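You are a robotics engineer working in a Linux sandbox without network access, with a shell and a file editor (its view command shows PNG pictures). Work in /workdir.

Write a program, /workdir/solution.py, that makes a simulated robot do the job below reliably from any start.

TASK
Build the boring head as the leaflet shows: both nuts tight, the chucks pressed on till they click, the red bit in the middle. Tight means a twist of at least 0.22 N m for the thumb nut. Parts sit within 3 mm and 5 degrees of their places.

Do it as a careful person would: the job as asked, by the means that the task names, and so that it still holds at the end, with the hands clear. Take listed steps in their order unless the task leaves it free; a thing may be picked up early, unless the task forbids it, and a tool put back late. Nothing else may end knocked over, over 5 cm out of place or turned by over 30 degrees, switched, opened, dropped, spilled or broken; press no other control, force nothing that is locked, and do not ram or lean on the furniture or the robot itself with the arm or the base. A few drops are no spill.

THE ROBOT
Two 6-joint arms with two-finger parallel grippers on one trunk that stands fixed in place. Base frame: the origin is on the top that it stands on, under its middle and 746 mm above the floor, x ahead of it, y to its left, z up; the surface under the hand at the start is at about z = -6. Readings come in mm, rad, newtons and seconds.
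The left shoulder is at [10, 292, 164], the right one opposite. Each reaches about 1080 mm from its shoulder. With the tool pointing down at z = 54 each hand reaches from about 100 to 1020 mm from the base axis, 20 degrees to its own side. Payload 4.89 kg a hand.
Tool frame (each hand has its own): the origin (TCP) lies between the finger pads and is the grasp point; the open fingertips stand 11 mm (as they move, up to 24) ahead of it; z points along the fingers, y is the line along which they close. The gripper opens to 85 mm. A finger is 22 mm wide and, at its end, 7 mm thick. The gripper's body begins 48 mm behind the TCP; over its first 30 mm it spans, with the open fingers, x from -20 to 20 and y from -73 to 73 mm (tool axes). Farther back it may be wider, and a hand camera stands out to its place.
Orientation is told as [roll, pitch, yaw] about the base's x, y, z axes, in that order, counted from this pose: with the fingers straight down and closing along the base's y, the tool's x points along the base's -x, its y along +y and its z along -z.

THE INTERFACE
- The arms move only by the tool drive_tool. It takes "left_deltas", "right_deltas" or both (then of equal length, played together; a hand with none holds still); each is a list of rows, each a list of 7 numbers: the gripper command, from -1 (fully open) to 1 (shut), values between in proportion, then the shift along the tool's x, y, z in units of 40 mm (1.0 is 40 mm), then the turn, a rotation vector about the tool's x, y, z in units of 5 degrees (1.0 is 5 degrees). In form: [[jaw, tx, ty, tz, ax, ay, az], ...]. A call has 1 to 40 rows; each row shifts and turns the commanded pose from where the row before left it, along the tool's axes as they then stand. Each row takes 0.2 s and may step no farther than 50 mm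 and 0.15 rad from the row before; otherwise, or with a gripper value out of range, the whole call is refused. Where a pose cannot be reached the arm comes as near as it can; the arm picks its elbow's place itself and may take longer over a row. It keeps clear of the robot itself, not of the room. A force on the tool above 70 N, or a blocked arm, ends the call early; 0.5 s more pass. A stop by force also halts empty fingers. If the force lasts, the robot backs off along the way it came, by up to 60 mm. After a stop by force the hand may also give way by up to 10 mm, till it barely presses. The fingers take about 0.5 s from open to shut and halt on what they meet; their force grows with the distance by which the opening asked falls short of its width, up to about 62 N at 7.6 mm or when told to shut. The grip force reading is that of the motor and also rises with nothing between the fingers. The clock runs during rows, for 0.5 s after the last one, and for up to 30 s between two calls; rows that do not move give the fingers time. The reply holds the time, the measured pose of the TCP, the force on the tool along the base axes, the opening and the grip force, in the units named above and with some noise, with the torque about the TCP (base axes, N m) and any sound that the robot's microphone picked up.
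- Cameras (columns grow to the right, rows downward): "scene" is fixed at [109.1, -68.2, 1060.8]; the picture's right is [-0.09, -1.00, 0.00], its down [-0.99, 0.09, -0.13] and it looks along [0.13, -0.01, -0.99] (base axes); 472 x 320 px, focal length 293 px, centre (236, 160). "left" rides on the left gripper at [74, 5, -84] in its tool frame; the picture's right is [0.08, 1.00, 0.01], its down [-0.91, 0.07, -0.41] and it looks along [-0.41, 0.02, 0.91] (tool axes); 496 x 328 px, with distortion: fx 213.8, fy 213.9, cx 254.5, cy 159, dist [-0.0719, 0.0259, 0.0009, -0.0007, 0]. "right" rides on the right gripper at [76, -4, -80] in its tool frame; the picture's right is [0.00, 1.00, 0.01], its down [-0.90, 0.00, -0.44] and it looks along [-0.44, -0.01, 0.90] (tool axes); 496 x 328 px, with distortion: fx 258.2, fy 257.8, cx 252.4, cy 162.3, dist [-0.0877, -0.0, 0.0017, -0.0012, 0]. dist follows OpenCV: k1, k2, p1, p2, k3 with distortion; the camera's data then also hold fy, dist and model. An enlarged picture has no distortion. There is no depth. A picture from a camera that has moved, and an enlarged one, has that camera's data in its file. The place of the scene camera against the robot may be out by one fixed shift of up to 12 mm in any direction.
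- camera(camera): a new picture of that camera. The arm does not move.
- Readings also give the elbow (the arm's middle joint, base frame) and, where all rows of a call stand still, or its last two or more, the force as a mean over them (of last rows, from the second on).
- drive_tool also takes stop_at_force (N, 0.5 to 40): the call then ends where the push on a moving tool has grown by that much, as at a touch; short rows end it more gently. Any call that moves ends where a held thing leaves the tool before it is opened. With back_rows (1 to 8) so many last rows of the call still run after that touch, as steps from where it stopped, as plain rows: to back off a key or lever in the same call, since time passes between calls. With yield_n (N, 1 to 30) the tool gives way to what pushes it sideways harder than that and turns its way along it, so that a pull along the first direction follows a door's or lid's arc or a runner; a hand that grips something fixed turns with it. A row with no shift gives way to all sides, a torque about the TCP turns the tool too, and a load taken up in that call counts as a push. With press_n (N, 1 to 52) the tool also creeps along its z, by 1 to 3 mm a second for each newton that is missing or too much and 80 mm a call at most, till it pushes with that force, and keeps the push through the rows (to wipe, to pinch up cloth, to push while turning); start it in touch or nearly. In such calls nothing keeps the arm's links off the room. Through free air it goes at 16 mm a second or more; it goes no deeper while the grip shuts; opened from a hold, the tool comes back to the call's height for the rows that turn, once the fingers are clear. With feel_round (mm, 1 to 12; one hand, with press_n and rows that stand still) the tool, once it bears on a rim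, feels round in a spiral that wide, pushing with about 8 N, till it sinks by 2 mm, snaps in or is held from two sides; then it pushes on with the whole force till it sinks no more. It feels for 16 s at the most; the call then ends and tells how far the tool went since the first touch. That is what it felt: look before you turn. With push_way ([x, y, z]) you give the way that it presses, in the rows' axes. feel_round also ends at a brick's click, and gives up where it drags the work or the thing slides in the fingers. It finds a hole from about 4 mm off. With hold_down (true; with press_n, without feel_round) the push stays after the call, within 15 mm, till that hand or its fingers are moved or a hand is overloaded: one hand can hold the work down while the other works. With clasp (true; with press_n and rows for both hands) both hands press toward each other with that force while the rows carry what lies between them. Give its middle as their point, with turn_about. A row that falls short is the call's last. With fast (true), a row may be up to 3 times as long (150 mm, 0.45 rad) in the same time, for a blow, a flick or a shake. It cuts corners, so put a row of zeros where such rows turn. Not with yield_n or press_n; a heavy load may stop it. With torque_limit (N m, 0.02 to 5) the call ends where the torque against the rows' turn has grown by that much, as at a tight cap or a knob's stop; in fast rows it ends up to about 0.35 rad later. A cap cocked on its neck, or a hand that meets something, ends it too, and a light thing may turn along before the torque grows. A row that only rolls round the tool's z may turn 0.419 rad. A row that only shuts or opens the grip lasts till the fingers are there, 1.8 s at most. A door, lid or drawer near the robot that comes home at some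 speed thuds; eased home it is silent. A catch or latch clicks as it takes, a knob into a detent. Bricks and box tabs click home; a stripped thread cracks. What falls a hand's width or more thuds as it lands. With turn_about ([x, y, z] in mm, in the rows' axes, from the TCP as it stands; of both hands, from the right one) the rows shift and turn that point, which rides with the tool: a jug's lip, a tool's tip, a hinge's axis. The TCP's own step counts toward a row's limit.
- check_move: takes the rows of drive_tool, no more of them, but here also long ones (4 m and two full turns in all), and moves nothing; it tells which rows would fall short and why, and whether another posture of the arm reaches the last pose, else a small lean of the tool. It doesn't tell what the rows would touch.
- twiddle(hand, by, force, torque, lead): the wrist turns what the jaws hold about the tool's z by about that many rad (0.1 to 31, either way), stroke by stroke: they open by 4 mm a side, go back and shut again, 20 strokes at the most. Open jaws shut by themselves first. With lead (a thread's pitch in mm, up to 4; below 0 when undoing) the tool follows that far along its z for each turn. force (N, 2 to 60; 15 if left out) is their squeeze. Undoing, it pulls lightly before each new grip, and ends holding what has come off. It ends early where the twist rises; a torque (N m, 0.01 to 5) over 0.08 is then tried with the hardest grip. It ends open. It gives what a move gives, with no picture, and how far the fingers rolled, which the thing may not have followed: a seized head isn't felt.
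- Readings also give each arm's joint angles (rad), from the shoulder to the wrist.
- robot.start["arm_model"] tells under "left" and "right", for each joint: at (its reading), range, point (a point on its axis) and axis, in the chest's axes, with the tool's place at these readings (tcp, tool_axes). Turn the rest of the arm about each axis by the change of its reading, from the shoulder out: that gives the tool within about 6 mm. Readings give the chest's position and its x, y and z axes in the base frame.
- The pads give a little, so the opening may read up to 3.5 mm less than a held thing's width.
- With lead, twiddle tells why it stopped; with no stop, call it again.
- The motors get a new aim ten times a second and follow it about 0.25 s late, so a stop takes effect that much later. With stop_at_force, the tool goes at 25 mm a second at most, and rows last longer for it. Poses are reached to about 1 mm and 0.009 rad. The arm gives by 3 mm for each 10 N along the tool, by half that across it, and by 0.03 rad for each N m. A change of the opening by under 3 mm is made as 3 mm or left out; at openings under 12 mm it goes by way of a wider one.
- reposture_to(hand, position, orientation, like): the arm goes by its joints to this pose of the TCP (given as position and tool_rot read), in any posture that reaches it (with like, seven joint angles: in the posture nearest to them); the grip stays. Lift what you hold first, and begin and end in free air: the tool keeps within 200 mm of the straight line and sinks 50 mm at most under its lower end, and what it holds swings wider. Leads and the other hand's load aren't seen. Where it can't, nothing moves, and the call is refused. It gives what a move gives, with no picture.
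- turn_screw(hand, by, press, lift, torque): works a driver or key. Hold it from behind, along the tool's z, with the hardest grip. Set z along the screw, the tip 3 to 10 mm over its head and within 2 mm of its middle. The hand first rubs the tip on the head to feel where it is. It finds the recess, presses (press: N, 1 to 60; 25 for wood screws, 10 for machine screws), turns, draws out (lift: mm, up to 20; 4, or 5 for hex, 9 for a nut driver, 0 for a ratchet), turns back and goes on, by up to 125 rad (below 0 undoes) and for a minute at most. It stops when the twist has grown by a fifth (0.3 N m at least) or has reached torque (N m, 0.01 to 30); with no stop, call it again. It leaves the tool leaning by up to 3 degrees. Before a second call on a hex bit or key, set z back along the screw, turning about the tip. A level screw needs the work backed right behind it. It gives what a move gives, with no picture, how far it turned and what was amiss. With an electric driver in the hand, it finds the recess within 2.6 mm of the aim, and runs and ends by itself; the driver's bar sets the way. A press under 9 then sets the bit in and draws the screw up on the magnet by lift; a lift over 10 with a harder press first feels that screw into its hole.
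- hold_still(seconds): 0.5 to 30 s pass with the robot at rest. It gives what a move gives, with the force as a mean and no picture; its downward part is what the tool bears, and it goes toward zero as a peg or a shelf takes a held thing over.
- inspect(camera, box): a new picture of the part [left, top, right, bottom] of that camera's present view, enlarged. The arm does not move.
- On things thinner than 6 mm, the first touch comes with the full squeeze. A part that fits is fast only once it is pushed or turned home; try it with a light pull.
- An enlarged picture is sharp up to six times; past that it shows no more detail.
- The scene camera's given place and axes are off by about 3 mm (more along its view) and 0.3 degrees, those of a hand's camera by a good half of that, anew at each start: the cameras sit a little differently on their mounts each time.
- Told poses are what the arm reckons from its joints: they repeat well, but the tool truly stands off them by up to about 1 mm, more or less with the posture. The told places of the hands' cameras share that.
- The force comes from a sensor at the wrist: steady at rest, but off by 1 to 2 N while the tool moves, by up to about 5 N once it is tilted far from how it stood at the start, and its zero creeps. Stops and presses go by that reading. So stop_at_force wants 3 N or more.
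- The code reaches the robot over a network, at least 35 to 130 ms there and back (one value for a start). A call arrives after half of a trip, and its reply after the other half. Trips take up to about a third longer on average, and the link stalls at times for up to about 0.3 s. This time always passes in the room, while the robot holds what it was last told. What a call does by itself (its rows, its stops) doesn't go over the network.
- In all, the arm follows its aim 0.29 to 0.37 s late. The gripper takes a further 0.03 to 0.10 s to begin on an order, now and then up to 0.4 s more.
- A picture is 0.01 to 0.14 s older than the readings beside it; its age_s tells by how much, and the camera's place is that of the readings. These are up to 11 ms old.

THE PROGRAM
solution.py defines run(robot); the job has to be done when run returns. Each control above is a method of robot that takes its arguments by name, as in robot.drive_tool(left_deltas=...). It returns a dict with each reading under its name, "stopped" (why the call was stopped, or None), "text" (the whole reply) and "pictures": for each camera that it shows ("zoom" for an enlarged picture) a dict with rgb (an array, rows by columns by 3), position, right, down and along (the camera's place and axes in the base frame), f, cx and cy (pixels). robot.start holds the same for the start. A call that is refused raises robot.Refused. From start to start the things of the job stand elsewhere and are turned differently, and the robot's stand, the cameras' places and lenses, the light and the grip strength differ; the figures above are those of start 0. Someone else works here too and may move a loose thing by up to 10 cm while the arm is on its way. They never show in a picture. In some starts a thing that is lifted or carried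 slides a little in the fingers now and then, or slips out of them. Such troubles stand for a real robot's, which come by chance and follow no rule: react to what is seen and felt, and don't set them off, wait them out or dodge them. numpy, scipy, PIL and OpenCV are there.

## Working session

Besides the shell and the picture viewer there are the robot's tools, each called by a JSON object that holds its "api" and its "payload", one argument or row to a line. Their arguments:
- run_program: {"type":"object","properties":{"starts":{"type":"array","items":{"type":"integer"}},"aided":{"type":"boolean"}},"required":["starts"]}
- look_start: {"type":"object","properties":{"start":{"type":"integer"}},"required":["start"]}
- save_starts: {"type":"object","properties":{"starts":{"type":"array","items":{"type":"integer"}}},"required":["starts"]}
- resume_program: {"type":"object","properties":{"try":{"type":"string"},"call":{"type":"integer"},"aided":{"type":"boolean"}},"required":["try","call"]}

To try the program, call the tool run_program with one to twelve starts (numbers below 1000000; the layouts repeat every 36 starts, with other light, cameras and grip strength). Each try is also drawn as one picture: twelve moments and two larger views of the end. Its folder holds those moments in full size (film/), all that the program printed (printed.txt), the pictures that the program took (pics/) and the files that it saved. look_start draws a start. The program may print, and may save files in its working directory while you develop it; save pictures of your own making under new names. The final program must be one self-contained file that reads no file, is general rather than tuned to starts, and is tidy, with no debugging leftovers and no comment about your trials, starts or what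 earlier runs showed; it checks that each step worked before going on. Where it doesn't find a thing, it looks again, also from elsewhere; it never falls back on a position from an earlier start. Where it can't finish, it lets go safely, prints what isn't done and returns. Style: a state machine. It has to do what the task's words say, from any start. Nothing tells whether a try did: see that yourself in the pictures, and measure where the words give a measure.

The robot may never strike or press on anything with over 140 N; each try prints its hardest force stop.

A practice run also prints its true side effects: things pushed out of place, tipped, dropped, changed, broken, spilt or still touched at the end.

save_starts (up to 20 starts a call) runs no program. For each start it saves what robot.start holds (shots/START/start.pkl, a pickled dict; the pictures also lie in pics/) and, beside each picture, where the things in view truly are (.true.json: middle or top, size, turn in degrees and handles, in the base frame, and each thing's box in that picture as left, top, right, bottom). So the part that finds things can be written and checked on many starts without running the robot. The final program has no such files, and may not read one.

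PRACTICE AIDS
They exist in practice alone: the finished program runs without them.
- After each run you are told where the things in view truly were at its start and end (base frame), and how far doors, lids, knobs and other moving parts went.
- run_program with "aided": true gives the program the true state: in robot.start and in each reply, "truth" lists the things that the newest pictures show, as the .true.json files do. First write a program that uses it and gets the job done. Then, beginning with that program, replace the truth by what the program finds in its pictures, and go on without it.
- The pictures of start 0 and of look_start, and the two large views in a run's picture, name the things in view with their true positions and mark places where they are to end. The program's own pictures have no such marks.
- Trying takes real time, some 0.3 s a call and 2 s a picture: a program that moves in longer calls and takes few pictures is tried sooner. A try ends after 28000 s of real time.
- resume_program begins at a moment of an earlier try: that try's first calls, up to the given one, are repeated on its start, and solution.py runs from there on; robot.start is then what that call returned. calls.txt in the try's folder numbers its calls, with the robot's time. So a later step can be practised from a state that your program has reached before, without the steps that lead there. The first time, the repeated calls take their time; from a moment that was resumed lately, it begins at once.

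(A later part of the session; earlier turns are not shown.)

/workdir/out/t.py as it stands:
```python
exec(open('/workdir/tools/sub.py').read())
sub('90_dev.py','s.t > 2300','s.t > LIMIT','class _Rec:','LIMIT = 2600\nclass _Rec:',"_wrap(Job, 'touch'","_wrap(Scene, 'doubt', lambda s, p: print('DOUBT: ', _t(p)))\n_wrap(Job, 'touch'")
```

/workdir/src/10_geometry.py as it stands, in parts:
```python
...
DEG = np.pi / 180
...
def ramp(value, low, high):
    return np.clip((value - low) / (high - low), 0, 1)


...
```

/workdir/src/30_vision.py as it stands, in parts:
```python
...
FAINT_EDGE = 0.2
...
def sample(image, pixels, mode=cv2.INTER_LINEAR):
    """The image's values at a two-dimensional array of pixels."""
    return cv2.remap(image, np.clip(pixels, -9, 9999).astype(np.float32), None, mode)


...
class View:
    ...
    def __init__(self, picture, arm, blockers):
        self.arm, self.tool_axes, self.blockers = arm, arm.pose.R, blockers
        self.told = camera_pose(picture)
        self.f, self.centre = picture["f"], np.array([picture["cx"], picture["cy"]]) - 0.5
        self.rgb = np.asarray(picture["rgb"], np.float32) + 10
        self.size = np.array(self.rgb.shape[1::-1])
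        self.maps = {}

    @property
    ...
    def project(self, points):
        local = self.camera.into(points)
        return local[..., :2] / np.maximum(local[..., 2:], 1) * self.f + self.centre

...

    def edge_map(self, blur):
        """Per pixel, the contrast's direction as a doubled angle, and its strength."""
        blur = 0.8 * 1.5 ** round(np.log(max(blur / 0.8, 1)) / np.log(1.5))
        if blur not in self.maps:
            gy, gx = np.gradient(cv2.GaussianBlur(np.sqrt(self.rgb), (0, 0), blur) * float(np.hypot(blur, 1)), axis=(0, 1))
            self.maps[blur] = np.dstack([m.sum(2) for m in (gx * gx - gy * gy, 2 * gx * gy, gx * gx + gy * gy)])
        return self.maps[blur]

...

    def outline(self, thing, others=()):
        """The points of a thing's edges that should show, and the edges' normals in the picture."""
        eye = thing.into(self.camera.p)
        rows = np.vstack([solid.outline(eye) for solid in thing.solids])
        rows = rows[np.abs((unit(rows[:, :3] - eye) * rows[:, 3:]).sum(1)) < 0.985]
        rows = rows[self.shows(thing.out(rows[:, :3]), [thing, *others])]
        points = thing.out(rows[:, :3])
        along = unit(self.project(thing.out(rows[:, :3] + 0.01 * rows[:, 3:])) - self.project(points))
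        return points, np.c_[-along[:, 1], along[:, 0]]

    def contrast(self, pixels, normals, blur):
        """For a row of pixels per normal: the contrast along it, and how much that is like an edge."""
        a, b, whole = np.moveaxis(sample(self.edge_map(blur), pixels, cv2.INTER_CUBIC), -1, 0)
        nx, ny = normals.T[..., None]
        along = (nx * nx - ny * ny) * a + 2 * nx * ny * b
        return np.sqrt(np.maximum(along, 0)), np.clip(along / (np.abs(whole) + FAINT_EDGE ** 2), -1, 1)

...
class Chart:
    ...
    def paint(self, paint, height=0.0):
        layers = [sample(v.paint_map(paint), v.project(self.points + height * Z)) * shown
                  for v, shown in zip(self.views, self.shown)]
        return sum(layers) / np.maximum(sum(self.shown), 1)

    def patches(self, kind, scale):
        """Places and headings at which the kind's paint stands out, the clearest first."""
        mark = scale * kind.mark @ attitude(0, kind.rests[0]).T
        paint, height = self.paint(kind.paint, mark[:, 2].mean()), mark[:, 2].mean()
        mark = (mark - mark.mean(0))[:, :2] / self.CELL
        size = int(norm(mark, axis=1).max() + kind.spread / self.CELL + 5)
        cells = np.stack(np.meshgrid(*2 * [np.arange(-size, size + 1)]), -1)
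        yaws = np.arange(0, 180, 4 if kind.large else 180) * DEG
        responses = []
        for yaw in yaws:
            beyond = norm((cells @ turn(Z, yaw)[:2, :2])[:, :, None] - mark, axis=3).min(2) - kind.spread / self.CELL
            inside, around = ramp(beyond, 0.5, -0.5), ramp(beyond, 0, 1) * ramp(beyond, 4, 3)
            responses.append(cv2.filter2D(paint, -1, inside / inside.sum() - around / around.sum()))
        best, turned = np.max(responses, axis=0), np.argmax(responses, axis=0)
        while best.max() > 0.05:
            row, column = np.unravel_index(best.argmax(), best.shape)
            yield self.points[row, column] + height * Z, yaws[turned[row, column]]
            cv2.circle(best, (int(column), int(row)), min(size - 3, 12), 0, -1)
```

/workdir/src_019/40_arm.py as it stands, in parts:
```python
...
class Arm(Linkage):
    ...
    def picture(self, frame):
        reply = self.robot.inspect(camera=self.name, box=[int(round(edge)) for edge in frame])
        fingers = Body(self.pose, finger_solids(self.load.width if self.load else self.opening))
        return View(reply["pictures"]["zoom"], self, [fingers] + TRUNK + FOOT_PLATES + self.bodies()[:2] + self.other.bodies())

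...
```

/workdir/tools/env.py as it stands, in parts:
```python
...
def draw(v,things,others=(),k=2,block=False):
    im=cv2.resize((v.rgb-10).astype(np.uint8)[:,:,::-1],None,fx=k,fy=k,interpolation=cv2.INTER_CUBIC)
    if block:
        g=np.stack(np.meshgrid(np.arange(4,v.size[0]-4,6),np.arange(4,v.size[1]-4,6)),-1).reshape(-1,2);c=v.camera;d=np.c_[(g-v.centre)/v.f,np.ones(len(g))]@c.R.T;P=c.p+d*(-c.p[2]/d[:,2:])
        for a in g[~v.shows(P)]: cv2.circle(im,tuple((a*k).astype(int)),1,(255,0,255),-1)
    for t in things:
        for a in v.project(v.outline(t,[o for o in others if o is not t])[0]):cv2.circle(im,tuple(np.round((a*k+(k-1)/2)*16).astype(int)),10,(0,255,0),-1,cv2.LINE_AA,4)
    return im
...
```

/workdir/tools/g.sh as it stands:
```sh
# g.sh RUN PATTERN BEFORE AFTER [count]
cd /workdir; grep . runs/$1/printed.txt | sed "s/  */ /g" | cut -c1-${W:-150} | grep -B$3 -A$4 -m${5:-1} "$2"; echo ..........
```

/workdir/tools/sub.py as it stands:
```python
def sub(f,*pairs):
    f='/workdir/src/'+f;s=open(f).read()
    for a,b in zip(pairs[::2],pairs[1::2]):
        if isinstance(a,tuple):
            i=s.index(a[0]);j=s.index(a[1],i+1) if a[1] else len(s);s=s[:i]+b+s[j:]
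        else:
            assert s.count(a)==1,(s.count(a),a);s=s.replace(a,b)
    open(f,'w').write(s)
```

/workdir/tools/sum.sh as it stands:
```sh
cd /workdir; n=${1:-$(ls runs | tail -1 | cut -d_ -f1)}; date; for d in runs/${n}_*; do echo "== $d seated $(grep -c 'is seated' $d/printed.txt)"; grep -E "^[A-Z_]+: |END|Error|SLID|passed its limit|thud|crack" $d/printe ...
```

{"api": "run_program", "payload": {
  "starts": [7,12,14,15,16,17,18,19,10,5,1,8],
  "aided": true
}}

```text
start 7: the program did not end by itself; ended at 36 s after 44 calls; force stops 0; side effects: none; picture: runs/020_start7/film.png
truly, at the start (base frame, mm): ball bearing middle [337.0, 229.0, 2.0], turned 47.0 degrees; geared spindle middle [389.0, 185.0, 28.0], turned 3.0 degrees; ball bearing middle [106.0, -232.0, 2.0], turned -100.0 degrees; geared spindle middle [175.0, 158.0, 28.0], turned 133.0 degrees; ball bearing middle [92.0, 100.0, 2.0], turned 156.0 degrees; geared spindle middle [237.0, 449.0, 28.0], turned 99.0 degrees; black dowel bit middle [369.0, -291.0, 36.0], turned -81.0 degrees; red dowel bit middle [382.0, -374.0, 36.0], turned -81.0 degrees; black dowel bit middle [376.0, -332.0, 36.0], turned -81.0 degrees; gear cover middle [418.0, -111.0, 11.0], turned -77.0 degrees; thick washer middle [353.0, -193.0, 26.0], turned -81.0 degrees; thick washer middle [360.0, -239.0, 26.0], turned -81.0 degrees; quick chuck middle [127.0, -123.0, 6.0], turned 107.0 degrees; quick chuck middle [474.0, -255.0, 6.0], turned 49.0 degrees; quick chuck middle [292.0, -172.0, 6.0], turned -179.0 degrees; thumb nut middle [365.0, 60.0, 4.0], turned -146.0 degrees
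truly, at the end (base frame, mm): ball bearing middle [337.0, 229.0, 2.0], turned 47.0 degrees; geared spindle middle [389.0, 185.0, 28.0], turned 3.0 degrees; ball bearing middle [106.0, -232.0, 2.0], turned -100.0 degrees; geared spindle middle [175.0, 158.0, 28.0], turned 133.0 degrees; ball bearing middle [92.0, 100.0, 2.0], turned 156.0 degrees; geared spindle middle [237.0, 449.0, 28.0], turned 99.0 degrees; black dowel bit middle [369.0, -291.0, 36.0], turned -81.0 degrees; red dowel bit middle [382.0, -374.0, 36.0], turned -81.0 degrees; black dowel bit middle [376.0, -332.0, 36.0], turned -81.0 degrees; gear cover middle [418.0, -111.0, 11.0], turned -77.0 degrees; thick washer middle [353.0, -193.0, 26.0], turned -81.0 degrees; thick washer middle [360.0, -239.0, 26.0], turned -81.0 degrees; quick chuck middle [127.0, -123.0, 6.0], turned 107.0 degrees; quick chuck middle [474.0, -255.0, 6.0], turned 49.0 degrees; quick chuck middle [292.0, -172.0, 6.0], turned -179.0 degrees; thumb nut middle [365.0, 60.0, 4.0], turned -146.0 degrees
0s #2 >SURVEY l

start 12: the program ran to its end; ended at 2015 s after 810 calls; force stops 0; side effects: none; picture: runs/020_start12/film.png
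truly, at the start (base frame, mm): ball bearing middle [537.0, 143.0, -1.0], turned -48.0 degrees; geared spindle middle [522.0, 205.0, 26.0], turned -2.0 degrees; ball bearing middle [236.0, 72.0, -1.0], turned -11.0 degrees; geared spindle middle [169.0, 145.0, 26.0], turned -4.0 degrees; ball bearing middle [519.0, -11.0, -1.0], turned 33.0 degrees; geared spindle middle [133.0, 30.0, 26.0], turned -130.0 degrees; gear cover middle [401.0, -264.0, 9.0], turned 103.0 degrees; thick washer middle [308.0, -184.0, 24.0], turned -101.0 degrees; thick washer middle [299.0, -231.0, 24.0], turned -101.0 degrees; quick chuck middle [458.0, -29.0, 3.0], turned 54.0 degrees; quick chuck middle [387.0, 4.0, 3.0], turned 168.0 degrees; quick chuck middle [117.0, -147.0, 3.0], turned 80.0 degrees; thumb nut middle [262.0, 369.0, 1.0], turned 116.0 degrees; thumb nut middle [164.0, -67.0, 1.0], turned -16.0 degrees; head leaflet middle [659.0, -42.0, 122.0], turned -101.0 degrees
truly, at the end (base frame, mm): ball bearing middle [303.0, 43.0, 25.0], turned -60.0 degrees; geared spindle middle [303.0, 43.0, 53.0], turned -23.0 degrees; ball bearing middle [286.0, -40.0, 25.0], turned -39.0 degrees; black dowel bit middle [286.0, -40.0, 128.0], turned -23.0 degrees; red dowel bit middle [294.0, 2.0, 128.0], turned -98.0 degrees; black dowel bit middle [303.0, 43.0, 128.0], turned -82.0 degrees; gear cover middle [294.0, 1.0, 41.0], turned 79.0 degrees; thick washer middle [275.0, -90.0, 59.0], turned -81.0 degrees; thick washer middle [313.0, 93.0, 59.0], turned -127.0 degrees; quick chuck middle [294.0, 2.0, 88.0], turned -27.0 degrees; quick chuck middle [286.0, -40.0, 88.0], turned 86.0 degrees; quick chuck middle [303.0, 43.0, 88.0], turned -51.0 degrees; thumb nut middle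 [313.0, 94.0, 70.0], turned 158.0 degrees; thumb nut middle [276.0, -91.0, 70.0], turned 58.0 degrees

start 14: the program ran to its end; ended at 504 s after 326 calls; force stops 0; side effects: none; picture: runs/020_start14/film.png
truly, at the start (base frame, mm): ball bearing middle [6.0, 266.0, 0.0], turned 11.0 degrees; geared spindle middle [355.0, 340.0, 10.0], turned -142.0 degrees; ball bearing middle [424.0, -88.0, 0.0], turned 105.0 degrees; geared spindle middle [185.0, 127.0, 26.0], turned 168.0 degrees; ball bearing middle [387.0, 241.0, 0.0], turned 137.0 degrees; geared spindle middle [4.0, 107.0, 26.0], turned -85.0 degrees; black dowel bit middle [402.0, -320.0, 33.0], turned -77.0 degrees; red dowel bit middle [384.0, -242.0, 33.0], turned -77.0 degrees; black dowel bit middle [393.0, -281.0, 33.0], turned -77.0 degrees; gear cover middle [374.0, 78.0, 9.0], turned -102.0 degrees; thick washer middle [371.0, -149.0, 23.0], turned -71.0 degrees; thick washer middle [373.0, -194.0, 23.0], turned -77.0 degrees; quick chuck middle [226.0, -122.0, 4.0], turned -174.0 degrees; quick chuck middle [98.0, -58.0, 4.0], turned -24.0 degrees; quick chuck middle [344.0, -255.0, 4.0], turned 97.0 degrees; thumb nut middle [479.0, -49.0, 2.0], turned -134.0 degrees
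truly, at the end (base frame, mm): ball bearing middle [6.0, 266.0, 0.0], turned 11.0 degrees; geared spindle middle [355.0, 340.0, 10.0], turned -142.0 degrees; ball bearing middle [424.0, -88.0, 0.0], turned 105.0 degrees; geared spindle middle [185.0, 127.0, 26.0], turned 168.0 degrees; ball bearing middle [387.0, 241.0, 0.0], turned 137.0 degrees; geared spindle middle [4.0, 107.0, 26.0], turned -85.0 degrees; black dowel bit middle [402.0, -320.0, 33.0], turned -77.0 degrees; red dowel bit middle [384.0, -242.0, 33.0], turned -77.0 degrees; black dowel bit middle [393.0, -281.0, 33.0], turned -77.0 degrees; gear cover middle [374.0, 78.0, 9.0], turned -102.0 degrees; thick washer middle [371.0, -149.0, 23.0], turned -71.0 degrees; thick washer middle [373.0, -194.0, 23.0], turned -77.0 degrees; quick chuck middle [226.0, -122.0, 4.0], turned -174.0 degrees; quick chuck middle [98.0, -58.0, 4.0], turned -24.0 degrees; quick chuck middle [344.0, -255.0, 4.0], turned 97.0 degrees; thumb nut middle [479.0, -49.0, 2.0], turned -134.0 degrees

start 15: the program ran to its end; ended at 1833 s after 924 calls; force stops 0; side effects: none; picture: runs/020_start15/film.png
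truly, at the start (base frame, mm): ball bearing middle [218.0, 2.0, 5.0], turned -173.0 degrees; geared spindle middle [392.0, 26.0, 30.0], turned -3.0 degrees; ball bearing middle [120.0, -118.0, 5.0], turned -126.0 degrees; geared spindle middle [135.0, 38.0, 30.0], turned -116.0 degrees; ball bearing middle [195.0, 93.0, 5.0], turned 94.0 degrees; geared spindle middle [202.0, 252.0, 30.0], turned 155.0 degrees; black dowel bit middle [339.0, -347.0, 37.0], turned -90.0 degrees; red dowel bit middle [339.0, -425.0, 37.0], turned -90.0 degrees; black dowel bit middle [339.0, -386.0, 37.0], turned -90.0 degrees; gear cover middle [444.0, -166.0, 13.0], turned 102.0 degrees; thick washer middle [334.0, -253.0, 27.0], turned -87.0 degrees; thick washer middle [340.0, -310.0, 24.0], turned -85.0 degrees; quick chuck middle [479.0, 245.0, 9.0], turned -18.0 degrees; quick chuck middle [182.0, -424.0, 9.0], turned 115.0 degrees; thumb nut middle [182.0, -268.0, 7.0], turned 69.0 degrees; thumb nut middle [361.0, -161.0, 7.0], turned 106.0 degrees
truly, at the end (base frame, mm): geared spindle middle [289.0, -106.0, 54.0], turned -33.0 degrees; black dowel bit middle [339.0, -347.0, 37.0], turned -90.0 degrees; red dowel bit middle [339.0, -425.0, 37.0], turned -90.0 degrees; black dowel bit middle [339.0, -386.0, 37.0], turned -90.0 degrees; gear cover middle [289.0, -67.0, 43.0], turned 90.0 degrees; thick washer middle [289.0, -153.0, 59.0], turned -58.0 degrees; thick washer middle [289.0, 19.0, 59.0], turned 17.0 degrees; quick chuck middle [289.0, -106.0, 86.0], turned 82.0 degrees; quick chuck middle [289.0, -67.0, 86.0], turned 112.0 degrees; quick chuck middle [182.0, -424.0, 9.0], turned 115.0 degrees; thumb nut middle [289.0, 19.0, 69.0], turned -174.0 degrees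; thumb nut middle [289.0, -153.0, 69.0], turned 127.0 degrees; head leaflet middle [635.0, -150.0, 128.0], turned -82.0 degrees

start 16: the program ran to its end; ended at 1948 s after 941 calls; force stops 1, the hardest at 70 N; side effects: none; picture: runs/020_start16/film.png
truly, at the start (base frame, mm): ball bearing middle [453.0, 260.0, -2.0], turned -123.0 degrees; geared spindle middle [294.0, 412.0, 23.0], turned -110.0 degrees; ball bearing middle [129.0, 309.0, -2.0], turned -16.0 degrees; geared spindle middle [267.0, 216.0, 23.0], turned 67.0 degrees; ball bearing middle [190.0, 136.0, -2.0], turned -122.0 degrees; geared spindle middle [96.0, -36.0, 23.0], turned -66.0 degrees; black dowel bit middle [272.0, -287.0, 31.0], turned -100.0 degrees; red dowel bit middle [258.0, -365.0, 31.0], turned -100.0 degrees; black dowel bit middle [265.0, -326.0, 31.0], turned -100.0 degrees; gear cover middle [359.0, -20.0, 7.0], turned 89.0 degrees; quick chuck middle [361.0, -227.0, 2.0], turned -110.0 degrees; quick chuck middle [418.0, 146.0, 2.0], turned -98.0 degrees; quick chuck middle [109.0, -296.0, 2.0], turned -176.0 degrees; thumb nut middle [174.0, -123.0, 0.0], turned 76.0 degrees; head leaflet middle [586.0, -70.0, 130.0], turned -96.0 degrees
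truly, at the end (base frame, mm): ball bearing middle [273.0, -3.0, 22.0], turned -133.0 degrees; geared spindle middle [280.0, 37.0, 48.0], turned -154.0 degrees; black dowel bit middle [272.0, -287.0, 31.0], turned -100.0 degrees; red dowel bit middle [258.0, -365.0, 31.0], turned -100.0 degrees; black dowel bit middle [265.0, -326.0, 31.0], turned -100.0 degrees; gear cover middle [273.0, -3.0, 37.0], turned 80.0 degrees; quick chuck middle [273.0, -3.0, 81.0], turned 48.0 degrees; quick chuck middle [265.0, -41.0, 81.0], turned -70.0 degrees; quick chuck middle [363.0, -382.0, 15.0], turned 66.0 degrees; thumb nut middle [288.0, 84.0, 64.0], turned 63.0 degrees; thumb nut middle [257.0, -89.0, 64.0], turned 51.0 degrees

start 17: the program did not end by itself; ended at 32 s after 44 calls; force stops 0; side effects: none; picture: runs/020_start17/film.png
truly, at the start (base frame, mm): ball bearing middle [428.0, 297.0, -1.0], turned -108.0 degrees; geared spindle middle [152.0, 139.0, 26.0], turned -119.0 degrees; geared spindle middle [210.0, -32.0, 26.0], turned -171.0 degrees; ball bearing middle [141.0, -153.0, -1.0], turned -106.0 degrees; geared spindle middle [311.0, -243.0, 34.0], turned 174.0 degrees; black dowel bit middle [313.0, -396.0, 33.0], turned -94.0 degrees; red dowel bit middle [308.0, -479.0, 33.0], turned -94.0 degrees; black dowel bit middle [310.0, -438.0, 33.0], turned -94.0 degrees; gear cover middle [383.0, -109.0, 8.0], turned -95.0 degrees; thick washer middle [319.0, -297.0, 23.0], turned -94.0 degrees; thick washer middle [321.0, -343.0, 23.0], turned -99.0 degrees; quick chuck middle [463.0, -159.0, 3.0], turned -46.0 degrees; quick chuck middle [212.0, -127.0, 3.0], turned -125.0 degrees; quick chuck middle [371.0, -366.0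, 3.0], turned -72.0 degrees; thumb nut middle [420.0, -282.0, 1.0], turned 11.0 degrees; thumb nut middle [131.0, -7.0, 1.0], turned 105.0 degrees
truly, at the end (base frame, mm): ball bearing middle [428.0, 297.0, -1.0], turned -108.0 degrees; geared spindle middle [152.0, 139.0, 26.0], turned -119.0 degrees; geared spindle middle [210.0, -32.0, 26.0], turned -171.0 degrees; ball bearing middle [141.0, -153.0, -1.0], turned -106.0 degrees; geared spindle middle [311.0, -243.0, 34.0], turned 174.0 degrees; black dowel bit middle [313.0, -396.0, 33.0], turned -94.0 degrees; red dowel bit middle [308.0, -479.0, 33.0], turned -94.0 degrees; black dowel bit middle [310.0, -438.0, 33.0], turned -94.0 degrees; gear cover middle [383.0, -109.0, 8.0], turned -95.0 degrees; thick washer middle [319.0, -297.0, 23.0], turned -94.0 degrees; thick washer middle [321.0, -343.0, 23.0], turned -99.0 degrees; quick chuck middle [463.0, -159.0, 3.0], turned -46.0 degrees; quick chuck middle [212.0, -127.0, 3.0], turned -125.0 degrees; quick chuck middle [371.0, -366.0, 3.0], turned -72.0 degrees; thumb nut middle [420.0, -282.0, 1.0], turned 11.0 degrees; thumb nut middle [131.0, -7.0, 1.0], turned 105.0 degrees
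0s #2 >SURVEY l

start 18: the program ran to its end; ended at 572 s after 386 calls; force stops 0; side effects: none; picture: runs/020_start18/film.png
truly, at the start (base frame, mm): ball bearing middle [462.0, 96.0, 0.0], turned -21.0 degrees; geared spindle middle [462.0, 96.0, 27.0], turned 114.0 degrees; ball bearing middle [220.0, 78.0, 0.0], turned 101.0 degrees; geared spindle middle [462.0, 7.0, 26.0], turned 40.0 degrees; ball bearing middle [471.0, 203.0, 0.0], turned 66.0 degrees; geared spindle middle [239.0, 182.0, 26.0], turned 154.0 degrees; black dowel bit middle [251.0, -278.0, 34.0], turned -104.0 degrees; red dowel bit middle [231.0, -358.0, 34.0], turned -104.0 degrees; black dowel bit middle [241.0, -318.0, 34.0], turned -104.0 degrees; gear cover middle [369.0, -53.0, 9.0], turned -108.0 degrees; quick chuck middle [444.0, -131.0, 4.0], turned -176.0 degrees; quick chuck middle [459.0, -71.0, 4.0], turned 93.0 degrees; quick chuck middle [76.0, -146.0, 4.0], turned -120.0 degrees; thumb nut middle [185.0, 335.0, 2.0], turned -151.0 degrees; thumb nut middle [416.0, -208.0, 2.0], turned 107.0 degrees; head leaflet middle [613.0, -5.0, 118.0], turned -104.0 degrees
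truly, at the end (base frame, mm): geared spindle middle [462.0, 96.0, 27.0], turned 114.0 degrees; ball bearing middle [272.0, 5.0, 24.0], turned 70.0 degrees; geared spindle middle [462.0, 7.0, 26.0], turned 40.0 degrees; ball bearing middle [261.0, -35.0, 24.0], turned 37.0 degrees; geared spindle middle [239.0, 182.0, 26.0], turned 154.0 degrees; black dowel bit middle [251.0, -278.0, 34.0], turned -104.0 degrees; red dowel bit middle [231.0, -358.0, 34.0], turned -104.0 degrees; black dowel bit middle [241.0, -318.0, 34.0], turned -104.0 degrees; gear cover middle [369.0, -53.0, 9.0], turned -108.0 degrees; thick washer middle [275.0, -184.0, 23.0], turned -104.0 degrees; thick washer middle [264.0, -228.0, 23.0], turned -104.0 degrees; quick chuck middle [444.0, -131.0, 4.0], turned -176.0 degrees; quick chuck middle [459.0, -71.0, 4.0], turned 93.0 degrees; quick chuck middle [76.0, -146.0, 4.0], turned -120.0 degrees; thumb nut middle [185.0, 335.0, 2.0], turned -151.0 degrees; thumb nut middle [416.0, -208.0, 2.0], turned 107.0 degrees

start 19: the program ran to its end; ended at 1841 s after 963 calls; force stops 0; side effects: none; picture: runs/020_start19/film.png
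truly, at the start (base frame, mm): ball bearing middle [341.0, 299.0, -2.0], turned -142.0 degrees; geared spindle middle [132.0, -72.0, 23.0], turned 3.0 degrees; geared spindle middle [343.0, -158.0, 23.0], turned -110.0 degrees; ball bearing middle [456.0, 149.0, -2.0], turned 121.0 degrees; geared spindle middle [128.0, -261.0, 23.0], turned 99.0 degrees; black dowel bit middle [302.0, -444.0, 30.0], turned -94.0 degrees; red dowel bit middle [299.0, -483.0, 30.0], turned -94.0 degrees; black dowel bit middle [296.0, -522.0, 30.0], turned -94.0 degrees; gear cover middle [439.0, -92.0, 7.0], turned 92.0 degrees; thick washer middle [302.0, -352.0, 21.0], turned -101.0 degrees; thick washer middle [305.0, -396.0, 21.0], turned -94.0 degrees; quick chuck middle [191.0, -129.0, 2.0], turned 97.0 degrees; quick chuck middle [71.0, -84.0, 2.0], turned 160.0 degrees; thumb nut middle [215.0, -357.0, 0.0], turned 135.0 degrees; head leaflet middle [616.0, -87.0, 124.0], turned -91.0 degrees
truly, at the end (base frame, mm): ball bearing middle [268.0, -201.0, 22.0], turned 56.0 degrees; black dowel bit middle [268.0, -201.0, 116.0], turned 7.0 degrees; red dowel bit middle [271.0, -162.0, 116.0], turned -23.0 degrees; black dowel bit middle [274.0, -123.0, 116.0], turned -84.0 degrees; gear cover middle [271.0, -162.0, 36.0], turned 86.0 degrees; quick chuck middle [268.0, -201.0, 79.0], turned -132.0 degrees; quick chuck middle [274.0, -123.0, 79.0], turned -147.0 degrees; quick chuck middle [271.0, -162.0, 79.0], turned -103.0 degrees; thumb nut middle [277.0, -76.0, 62.0], turned -55.0 degrees; thumb nut middle [265.0, -248.0, 62.0], turned 16.0 degrees

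start 10: the program did not end by itself; ended at 29 s after 44 calls; force stops 0; side effects: none; picture: runs/020_start10/film.png
truly, at the start (base frame, mm): ball bearing middle [334.0, 224.0, 1.0], turned 24.0 degrees; geared spindle middle [387.0, 375.0, 27.0], turned -95.0 degrees; ball bearing middle [242.0, -195.0, 1.0], turned -50.0 degrees; geared spindle middle [187.0, 298.0, 27.0], turned 20.0 degrees; ball bearing middle [186.0, 204.0, 1.0], turned 78.0 degrees; geared spindle middle [124.0, 71.0, 27.0], turned 87.0 degrees; black dowel bit middle [367.0, -238.0, 35.0], turned -77.0 degrees; red dowel bit middle [376.0, -278.0, 35.0], turned -77.0 degrees; black dowel bit middle [386.0, -318.0, 35.0], turned -77.0 degrees; gear cover middle [380.0, -5.0, 10.0], turned -96.0 degrees; thick washer middle [345.0, -142.0, 25.0], turned -77.0 degrees; thick washer middle [356.0, -188.0, 25.0], turned -77.0 degrees; quick chuck middle [468.0, 3.0, 5.0], turned -30.0 degrees; quick chuck middle [76.0, 37.0, 5.0], turned -88.0 degrees; quick chuck middle [452.0, -139.0, 5.0], turned -44.0 degrees; thumb nut middle [134.0, 190.0, 3.0], turned -150.0 degrees
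truly, at the end (base frame, mm): ball bearing middle [334.0, 224.0, 1.0], turned 24.0 degrees; geared spindle middle [387.0, 375.0, 27.0], turned -95.0 degrees; ball bearing middle [242.0, -195.0, 1.0], turned -50.0 degrees; geared spindle middle [187.0, 298.0, 27.0], turned 20.0 degrees; ball bearing middle [186.0, 204.0, 1.0], turned 78.0 degrees; geared spindle middle [124.0, 71.0, 27.0], turned 87.0 degrees; black dowel bit middle [367.0, -238.0, 35.0], turned -77.0 degrees; red dowel bit middle [376.0, -278.0, 35.0], turned -77.0 degrees; black dowel bit middle [386.0, -318.0, 35.0], turned -77.0 degrees; gear cover middle [380.0, -5.0, 10.0], turned -96.0 degrees; thick washer middle [345.0, -142.0, 25.0], turned -77.0 degrees; thick washer middle [356.0, -188.0, 25.0], turned -77.0 degrees; quick chuck middle [468.0, 3.0, 5.0], turned -30.0 degrees; quick chuck middle [76.0, 37.0, 5.0], turned -88.0 degrees; quick chuck middle [452.0, -139.0, 5.0], turned -44.0 degrees; thumb nut middle [134.0, 190.0, 3.0], turned -150.0 degrees
0s #2 >SURVEY l

start 5: the program ran to its end; ended at 1731 s after 855 calls; force stops 0; side effects: none; picture: runs/020_start5/film.png
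truly, at the start (base frame, mm): ball bearing middle [103.0, 289.0, -1.0], turned 72.0 degrees; geared spindle middle [214.0, 252.0, 26.0], turned -94.0 degrees; ball bearing middle [97.0, -155.0, -1.0], turned -129.0 degrees; geared spindle middle [159.0, 157.0, 26.0], turned -138.0 degrees; ball bearing middle [98.0, -45.0, -1.0], turned -96.0 degrees; geared spindle middle [445.0, 164.0, 26.0], turned 29.0 degrees; red dowel bit middle [318.0, -403.0, 34.0], turned -93.0 degrees; gear cover middle [443.0, -80.0, 8.0], turned 136.0 degrees; thick washer middle [330.0, -216.0, 24.0], turned -91.0 degrees; thick washer middle [328.0, -268.0, 23.0], turned -89.0 degrees; quick chuck middle [412.0, -265.0, 3.0], turned -50.0 degrees; quick chuck middle [186.0, -267.0, 3.0], turned 160.0 degrees; quick chuck middle [265.0, -334.0, 3.0], turned 62.0 degrees; thumb nut middle [186.0, 47.0, 1.0], turned 66.0 degrees; thumb nut middle [168.0, -154.0, 1.0], turned 134.0 degrees; head leaflet middle [659.0, -15.0, 121.0], turned -93.0 degrees
truly, at the end (base frame, mm): geared spindle middle [290.0, -33.0, 53.0], turned -4.0 degrees; red dowel bit middle [290.0, -33.0, 130.0], turned -82.0 degrees; black dowel bit middle [293.0, 10.0, 130.0], turned 8.0 degrees; gear cover middle [289.0, -33.0, 41.0], turned 87.0 degrees; thick washer middle [283.0, -129.0, 59.0], turned -92.0 degrees; thick washer middle [296.0, 61.0, 59.0], turned -14.0 degrees; quick chuck middle [287.0, -77.0, 89.0], turned 65.0 degrees; quick chuck middle [290.0, -33.0, 89.0], turned 80.0 degrees; quick chuck middle [292.0, 10.0, 89.0], turned -116.0 degrees; thumb nut middle [284.0, -129.0, 70.0], turned -73.0 degrees; thumb nut middle [295.0, 61.0, 70.0], turned -17.0 degrees

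start 1: the program ran to its end; ended at 1895 s after 916 calls; force stops 0; side effects: none; picture: runs/020_start1/film.png
truly, at the start (base frame, mm): ball bearing middle [415.0, -121.0, 4.0], turned -107.0 degrees; geared spindle middle [153.0, 254.0, 31.0], turned 16.0 degrees; ball bearing middle [106.0, 295.0, 4.0], turned 0.0 degrees; geared spindle middle [368.0, 287.0, 15.0], turned 43.0 degrees; ball bearing middle [259.0, 457.0, 4.0], turned 41.0 degrees; geared spindle middle [187.0, -34.0, 31.0], turned -25.0 degrees; black dowel bit middle [369.0, -263.0, 39.0], turned -79.0 degrees; red dowel bit middle [386.0, -348.0, 39.0], turned -79.0 degrees; black dowel bit middle [378.0, -305.0, 39.0], turned -79.0 degrees; gear cover middle [394.0, 44.0, 14.0], turned 82.0 degrees; thick washer middle [353.0, -167.0, 28.0], turned -72.0 degrees; thick washer middle [359.0, -210.0, 29.0], turned -79.0 degrees; quick chuck middle [274.0, -234.0, 8.0], turned 82.0 degrees; quick chuck middle [176.0, -275.0, 8.0], turned -150.0 degrees; quick chuck middle [510.0, -217.0, 8.0], turned -142.0 degrees; thumb nut middle [140.0, 189.0, 6.0], turned -156.0 degrees
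truly, at the end (base frame, mm): ball bearing middle [274.0, -40.0, 30.0], turned -127.0 degrees; geared spindle middle [257.0, 44.0, 58.0], turned 113.0 degrees; black dowel bit middle [274.0, -40.0, 134.0], turned -8.0 degrees; red dowel bit middle [266.0, 2.0, 134.0], turned 37.0 degrees; black dowel bit middle [257.0, 45.0, 134.0], turned 23.0 degrees; gear cover middle [265.0, 2.0, 46.0], turned 101.0 degrees; thick washer middle [284.0, -90.0, 64.0], turned 5.0 degrees; thick washer middle [247.0, 96.0, 64.0], turned -38.0 degrees; quick chuck middle [257.0, 44.0, 93.0], turned -42.0 degrees; quick chuck middle [265.0, 2.0, 93.0], turned -107.0 degrees; quick chuck middle [274.0, -40.0, 93.0], turned 74.0 degrees; thumb nut middle [284.0, -91.0, 75.0], turned -65.0 degrees; thumb nut middle [246.0, 95.0, 75.0], turned -73.0 degrees

start 8: the program ran to its end; ended at 1965 s after 932 calls; force stops 1, the hardest at 91 N; side effects: none; picture: runs/020_start8/film.png
truly, at the start (base frame, mm): ball bearing middle [400.0, -34.0, -2.0], turned 120.0 degrees; geared spindle middle [206.0, 300.0, 24.0], turned 4.0 degrees; ball bearing middle [220.0, 115.0, -2.0], turned -142.0 degrees; geared spindle middle [97.0, 146.0, 24.0], turned 17.0 degrees; ball bearing middle [201.0, 191.0, -2.0], turned 108.0 degrees; geared spindle middle [341.0, 51.0, 24.0], turned 67.0 degrees; black dowel bit middle [325.0, -254.0, 32.0], turned -93.0 degrees; black dowel bit middle [321.0, -336.0, 32.0], turned -93.0 degrees; gear cover middle [452.0, 178.0, 7.0], turned 83.0 degrees; thick washer middle [330.0, -161.0, 21.0], turned -92.0 degrees; thick washer middle [328.0, -202.0, 22.0], turned -93.0 degrees; quick chuck middle [144.0, -150.0, 2.0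], turned 72.0 degrees; quick chuck middle [419.0, -260.0, 2.0], turned -47.0 degrees; quick chuck middle [168.0, 58.0, 2.0], turned -71.0 degrees; thumb nut middle [490.0, -59.0, 0.0], turned -33.0 degrees; thumb nut middle [193.0, 375.0, 0.0], turned -32.0 degrees
truly, at the end (base frame, mm): ball bearing middle [288.0, 29.0, 23.0], turned 149.0 degrees; geared spindle middle [287.0, -13.0, 50.0], turned 74.0 degrees; black dowel bit middle [287.0, -13.0, 123.0], turned -81.0 degrees; red dowel bit middle [288.0, 29.0, 123.0], turned -81.0 degrees; black dowel bit middle [290.0, 70.0, 123.0], turned -106.0 degrees; gear cover middle [288.0, 28.0, 38.0], turned 87.0 degrees; quick chuck middle [288.0, 29.0, 84.0], turned 110.0 degrees; quick chuck middle [290.0, 70.0, 84.0], turned -139.0 degrees; quick chuck middle [287.0, -13.0, 84.0], turned 48.0 degrees; thumb nut middle [284.0, -62.0, 66.0], turned -110.0 degrees; thumb nut middle [292.0, 119.0, 66.0], turned -165.0 degrees
```

```bash
cd /workdir && sh tools/sum.sh 020 | cut -c1-130 | grep -v "if s.t"; cat runs/020_start7/printed.txt | head; ls runs/020_start7; free -m; cat /sys/fs/cgroup/memory.max /sys/fs/cgroup/memory.events 2>/dev/null; dmesg 2>/dev/null | tail -5
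```

```text
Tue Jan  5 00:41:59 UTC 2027
== runs/020_start1 seated 17
2 LAY_DOWN: the chuck has slipped from the fingers
1 PICK: the chuck has slipped from the fingers
1 DOUBT:  chuck 0.00 [367.  -42.6  23.1] t45 y-102
1 END sim 1895s real 2457s cpu 294s
== runs/020_start10 seated 0
== runs/020_start12 seated 17
1 EXAMINE: there is no way to park the right arm
1 END sim 2015s real 2599s cpu 277s
== runs/020_start14 seated 0
1 DOUBT:  chuck 0.00 [ 335.8 -108.3   10.5] t93 y105
1 DOUBT:  chuck 0.41 [136.7 352.7   4.7] t93 y-0
1 DOUBT:  chuck 0.00 [397.2  -0.6  34.7] t93 y-85
1 DOUBT:  chuck 0.42 [266.8 140.8   4.7] t93 y12
1 DOUBT:  chuck 0.34 [417.3 167.7  47.7] t180 y-144
1 DOUBT:  chuck 0.42 [275.9 -93.8  10.3] t93 y-167
1 DOUBT:  chuck 0.36 [-20.  505.3   4.7] t93 y-177
1 DOUBT:  chuck 0.00 [436.3 -90.8  17.5] t0 y-0
1 DOUBT:  chuck 0.00 [ 69.7 524.9   4.7] t93 y-91
1 SystemError: dev limit
1 END sim 504s real 906s cpu 173s
== runs/020_start15 seated 13
1 INSERT: the bearing has slipped from the fingers
1 DOUBT:  bearing 0.50 [ 256.  -100.1   42.4] t90 y-180
1 DOUBT:  cover 0.00 [ 444.  -166.2   13.6] t0 y102
1 PICK: the right hand has no way to take the washer
1   #592 dr  p[310.2 -83.6 150.4] F[0 0 0] o0.0 the held thing left the tool ['heard: thud']
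1 INSERT: the chuck has slipped from the fingers
1 DOUBT:  chuck 0.00 [310.2 -83.6  80.1] t0 y-27
1 DOUBT:  chuck 0.40 [309.5  50.4   8.9] t93 y-3
1 DOUBT:  chuck 0.00 [339.2 -21.4  68. ] t93 y-180
4 PICK: the right hand has no way to take the chuck
1 DOUBT:  chuck 0.66 [ 181.7 -423.6    8.9] t93 y-65
1 DOUBT:  chuck 0.00 [ 300.9 -367.4    8.9] t93 y91
1 DOUBT:  chuck 0.50 [ 322.6 -170.5   13.9] t94 y-92
1 SystemError: dev limit
1 END sim 1832s real 2392s cpu 339s
== runs/020_start16 seated 13
1 APPROACH: the right hand has no way to take the bearing
1   #439 dr  p[ 279.6 -254.1   41.6] F[-2  0  4] o0.0 the force on the tool passed its limit at 70 N (the readings are from after 
1 PICK: the fingers shut to 0.0 mm, which is not the washer's width
1 DOUBT:  chuck 0.52 [ 363.5 -381.4   15. ] t0 y0
1 DOUBT:  chuck 0.37 [272.5 111.2   8.6] t93 y169
1 DOUBT:  chuck 0.48 [ 287.5 -111.8    2.3] t92 y-108
1 DOUBT:  chuck 0.00 [281.8 -68.3  62. ] t93 y-11
1 DOUBT:  chuck 0.00 [306.3  70.4  61.9] t93 y-9
1 DOUBT:  chuck 0.00 [304.5  59.8  61.3] t93 y-10
1 DOUBT:  chuck 0.00 [302.8  49.5  61.7] t93 y-11
1 DOUBT:  chuck 0.00 [ 273.1 -110.7    8.4] t93 y-9
1 DOUBT:  chuck 0.00 [318.6 -39.5   8.3] t93 y169
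1 DOUBT:  chuck 0.45 [ 287.1 -112.2    2.3] t93 y-104
1 DOUBT:  chuck 0.00 [ 335.  -411.2    2.2] t93 y49
1 SystemError: dev limit
1 END sim 1948s real 2557s cpu 383s
== runs/020_start17 seated 0
== runs/020_start18 seated 2
1 DOUBT:  bearing 0.00 [392.8 141.9  27.7] t90 y76
1 DOUBT:  bearing 0.00 [387.8 153.   27.9] t90 y165
1 DOUBT:  bearing 0.00 [427.7 314.3  27.7] t90 y-14
1 DOUBT:  bearing 0.00 [333.4 161.3  27.8] t90 y-12
1 DOUBT:  bearing 0.00 [328.3 175.   27.7] t90 y-15
1 DOUBT:  bearing 0.00 [252.6  74.3  30.6] t0 y0
1 PICK: the fingers shut to 0.0 mm, which is not the bearing's width
1 DOUBT:  bearing 0.00 [219.9  77.8  -0.1] t0 y0
1 APPROACH: the right hand has no way to take the bearing
1 DOUBT:  bearing 0.39 [ 267.5 -148.6    7.3] t92 y76
1 DOUBT:  bearing 0.00 [ 290.6 -165.9   34.7] t90 y-104
1 DOUBT:  bearing 0.00 [ 301.3 -179.1   34.8] t90 y-14
1 DOUBT:  bearing 0.29 [ 233.5 -375.4   27.6] t90 y154
1 DOUBT:  bearing 0.00 [ 234.6 -374.2   27.8] t90 y76
8 SEARCH: there is no way to park the left arm
1 SystemError: dev limit
1 END sim 571s real 923s cpu 149s
== runs/020_start19 seated 17
1 APPROACH: the right hand has no way to take the bearing
1 APPROACH: the left hand has no way to take the bearing
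1 DOUBT:  spindle 0.00 [ 127.6 -261.4   23.1] t0 y-2
1 DOUBT:  black bit 0.46 [ 292.9 -519.5   41.1] t1 y0
1 DOUBT:  chuck 0.00 [335.  -57.6  31.2] t93 y-122
1 DOUBT:  chuck 0.41 [ 283.3 -279.2    2.2] t94 y-4
1 DOUBT:  chuck 0.46 [327.1 -79.   15.6] t95 y175
1 DOUBT:  chuck 0.41 [244.2 -55.8   1.9] t93 y85
1 DOUBT:  chuck 0.31 [ 211.2 -219.7   60.7] t93 y-1
1 DOUBT:  chuck 0.33 [218.8 -93.4  60.5] t93 y-5
1 END sim 1841s real 2450s cpu 348s
== runs/020_start5 seated 17
1 DOUBT:  chuck 0.00 [ -15.7 -325.7    3.1] t93 y-179
1 LAY_DOWN: the chuck has slipped from the fingers
1 DOUBT:  chuck 0.00 [ 405.6 -130.2   17.2] t1 y-90
1 END sim 1731s real 2326s cpu 267s
== runs/020_start7 seated 0
== runs/020_start8 seated 17
1   #191 dr press52 p[289.1  29.5  52.7] F[0 0 1] o0.0 the force on the tool passed its limit at 91 N (the readings are from after
1   #348 dr  p[258.4 228.1 154.1] F[0 1 1] o0.0 the held thing left the tool ['heard: thud']
1 INSERT: the spindle has slipped from the fingers
1 DOUBT:  spindle 0.00 [257.1 233.2  24.8] t0 y-1
1   #391 dr  p[204.1 194.5 100.7] F[0 0 1] o0.0 the held thing left the tool ['heard: thud']
1 LAY_DOWN: the spindle has slipped from the fingers
1 DOUBT:  spindle 0.00 [221.8 180.6  10.9] t118 y164
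1 INSERT: the cover stands 5.3 mm over its seat
1 PICK: the chuck has slipped from the fingers
1 END sim 1965s real 2589s cpu 307s
0s #2 >SURVEY l 
calls.txt
film
film.png
pics
printed.txt
solution.py
               total        used        free      shared  buff/cache   available
Mem:            3984         358        3380          13         476        3626
Swap:              0           0           0
```

```bash
cd /workdir && export OMP_NUM_THREADS=1 OPENBLAS_NUM_THREADS=1; cat > out/t3.py <<'E'
exec(open('/workdir/tools/sub.py').read())
sub('30_vision.py',
'''np.asarray(picture["rgb"], np.float32) + 10
''','''np.asarray(picture["rgb"], np.uint8)
''','        self.maps = {}\n','',
('    def edge_map','    def outline(self, thing'),'''    @lru_cache(24)
    def edge_map(self, coarseness):
        """Per pixel, the contrast's direction as a doubled angle, and its strength."""
        blur = 0.8 * 1.5 ** coarseness
        image = cv2.GaussianBlur(np.sqrt(self.rgb.astype(np.float32) + 10), (0, 0), blur)
        gy, gx = np.gradient(image * float(np.hypot(blur, 1)), axis=(0, 1))
        xx, xy, yy = (m @ np.ones(3, np.float32) for m in (gx * gx, gx * gy, gy * gy))
        return np.dstack([xx - yy, 2 * xy, xx + yy])

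    @lru_cache(32)
    def paint_map(self, paint):
        """Per pixel, how well its colour, taken against that of the light table top, suits the paint."""
        if paint == "edgy":
            return ramp(np.sqrt(self.edge_map(0)[..., 2]), FAINT_EDGE, 3 * FAINT_EDGE)
        tone = np.log(cv2.GaussianBlur(self.rgb.astype(np.float32) + 10, (0, 0), 0.8))
        some = tone[::4, ::4].reshape(-1, 3)
        r, g, b = np.moveaxis(tone - np.median(some[some.min(1) >= np.percentile(some.min(1), 70)], axis=0), 2, 0)
        red, yellow = r - g, g - b
        return {"red": ramp(red - 0.6 * np.maximum(yellow, 0), 0.06, 0.3),
                "yellow": ramp(yellow - np.maximum(red - 0.3, 0), 0.1, 0.6),
                "wood": ramp(red + yellow, 0.12, 0.35),
                "dark": ramp(-(r + g + b) / 3 - red - yellow, 0.2, 0.8)}[paint]

''',
'''        a, b, whole = np.moveaxis(sample(self.edge_map(blur), pixels''','''        coarseness = round(np.log(max(blur / 0.8, 1)) / np.log(1.5))
        a, b, whole = np.moveaxis(sample(self.edge_map(coarseness), pixels''',
'''        layers = [sample(v.paint_map(paint), v.project(self.points + height * Z)) * shown
                  for v, shown in zip(self.views, self.shown)]
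        return sum(layers) / np.maximum(sum(self.shown), 1)''','''        total = np.zeros(self.points.shape[:2], np.float32)
        for view, shown in zip(self.views, self.shown):
            total += sample(view.paint_map(paint), view.project(self.points + height * Z)) * shown
        return total / np.maximum(sum(self.shown), 1)''',
('        yaws = np.arange(0, 180, 4','            beyond = '),'''        best, turned = np.zeros((2, *paint.shape))
        for yaw in np.arange(0, 180, 4 if kind.large else 180) * DEG:
''',
('            responses.append','        while best.max'),'''            response = cv2.filter2D(paint, -1, inside / inside.sum() - around / around.sum())
            best, turned = np.maximum(best, response), np.where(response > best, yaw, turned)
''','yaws[turned[row, column]]','turned[row, column]')
E
python3 out/t3.py; sed -i 's/(v.rgb-10).astype(np.uint8)/v.rgb/' tools/env.py; python3 out/t.py | cut -c1-200; W=170 sh tools/g.sh 020_start8 "91 N" 9 12; sh tools/g.sh 020_start8 "cover stands" 14 12
```

```text
import 82 82 0s
log 135 135 0s
views 146 147 0s
24 (324, 496, 3)
housing 248 248 7s
large 261 261 26s
small 261 258 61s

[('housing', 0.71), ('leaflet', 0.74), ('stand', 0.77), ('rack', 0.62), ('cover', 0.74), ('black bit', 0.58), ('black bit', 0.55), ('red bit', 0.51), ('spindle', 0.67), ('spindle', 0.65), ('spindle', 
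 plans 23 0.4s 1.2 (26, 5, 0, 0) o41 True
 #174 dr stop_5 p[399.5 -34.1 21. ] F[0 0 0] o40.3 
286s #177 >INSERT r bearing
 #181 dr stop_7 p[288.9 28.7 51.3] F[0 0 0] o26.8 TOUCH 
 #182 dr press10 p[288.1 28.2 46.3] F[-2 1 10] o26.8 
 #183 dr stop_10 p[288.1 28.2 46.3] F[0 0 1] o26.8 TOUCH 
 foot-home bearing [-0.4 -0.4 0.3]
300s #185 >FASTEN r bearing
 #189 dr stop_4 p[288.5 29.1 53.1] F[1 0 1] o0.0 TOUCH 
 #191 dr press52 p[289.1 29.5 52.7] F[0 0 1] o0.0 the force on the tool passed its limit at 91 N (the readings are from after the stop) 
 touch -0.10
310s #193 >CHECK r bearing
 fit check bearing 0.82 [288.8 28.6 23. ] t0 y26 moved [ 0.1 -0. -0.2]
The bearing at +0 mm is seated.
 checked TRUE[-0.7 0.4 -0.2] t0
313s #196 >EXAMINE r bearing
 plans 18 0.3s 2.4 (26, 5, 0, 0) o41 True
 plans 19 0.3s 2.2 (26, 5, 0, 0) o41 True
 confirm bearing 0.81 [220.3 115.6 -1.6] t0 y0 moved [ 1.9 -0.1 1.5] TRUE[-0.3 -0.6 -0.4] t0
325s #204 >APPROACH r bearing
 plans 17 0.3s 1.5 (26, 5, 0, 0) o41 True
 confirm bearing 0.82 [220.3 115.6 -1.6] t0 y0 moved [0. 0. 0.] TRUE[-0.3 -0.6 -0.4] t0
..........
 confirm cover 0.85 [452.1 177.9 7.7] t0 y83 moved [-0. -0.1 0. ] TRUE[-0.1 0.1 -0.7] t0
838s #490 >PICK l cover
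 plans 6 0.1s 1.1 (56, 8, 0, 0) o72 True
 #493 dr stop_5 p[452.1 178.4 20.4] F[0 0 1] o72.4 
847s #496 >INSERT l cover
 #500 dr stop_7 p[288.3 28.5 58.7] F[-1 0 -2] o57.6 TOUCH 
 #501 dr press10 p[287.9 28.8 58.5] F[0 1 2] o57.6 
 #502 dr stop_10 p[287.9 28.8 58.5] F[ 0 0 -3] o57.6 TOUCH 
 #503 dr press8 feel_3 p[288.8 28.6 58.1] F[ 7 14 2] o57.6 [': [0.3, 0.1, -0.6]']
 #504 dr press10 p[288.8 28.9 57.8] F[0 2 5] o57.6 
 #505 dr stop_10 p[288.8 29.2 57.6] F[ 2 1 -1] o57.6 TOUCH 
 #506 dr press8 feel_5 p[288.8 29.9 57.2] F[0 2 3] o57.6 [': [0.0, 1.1, -0.3]']
 #507 dr press10 p[288.9 29.6 56.9] F[-2 3 9] o58.0 
 #508 dr stop_10 p[288.8 29.9 56.9] F[-1 2 4] o58.0 TOUCH 
INSERT: the cover stands 5.3 mm over its seat
913s #508 >RECOVER l cover
915s #509 >INSERT l cover
 #513 dr stop_7 p[289.1 28.5 61.1] F[ 1 -1 -3] o58.0 TOUCH 
 #514 dr press10 p[288.7 28.8 57.1] F[-1 2 3] o57.6 
 #515 dr stop_10 p[288.5 28.9 57.1] F[-1 1 -2] o57.6 TOUCH 
 #516 dr press8 feel_3 p[288. 28.2 56.5] F[ 8 6 -1] o57.6 [': [-1.4, -0.8, -0.4]']
 #517 dr press22 p[288.7 28.5 56.1] F[ 5 -2 12] o57.6 
 foot-home cover [-0.2 -2.6 4.5]
954s #519 >FASTEN l cover
954s #519 >CHECK l cover
 fit check cover 0.82 [288.2 27.8 38.6] t0 y87 moved [-0.4 -0.8 -0.1]
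The cover at +0 mm is seated.
..........
```

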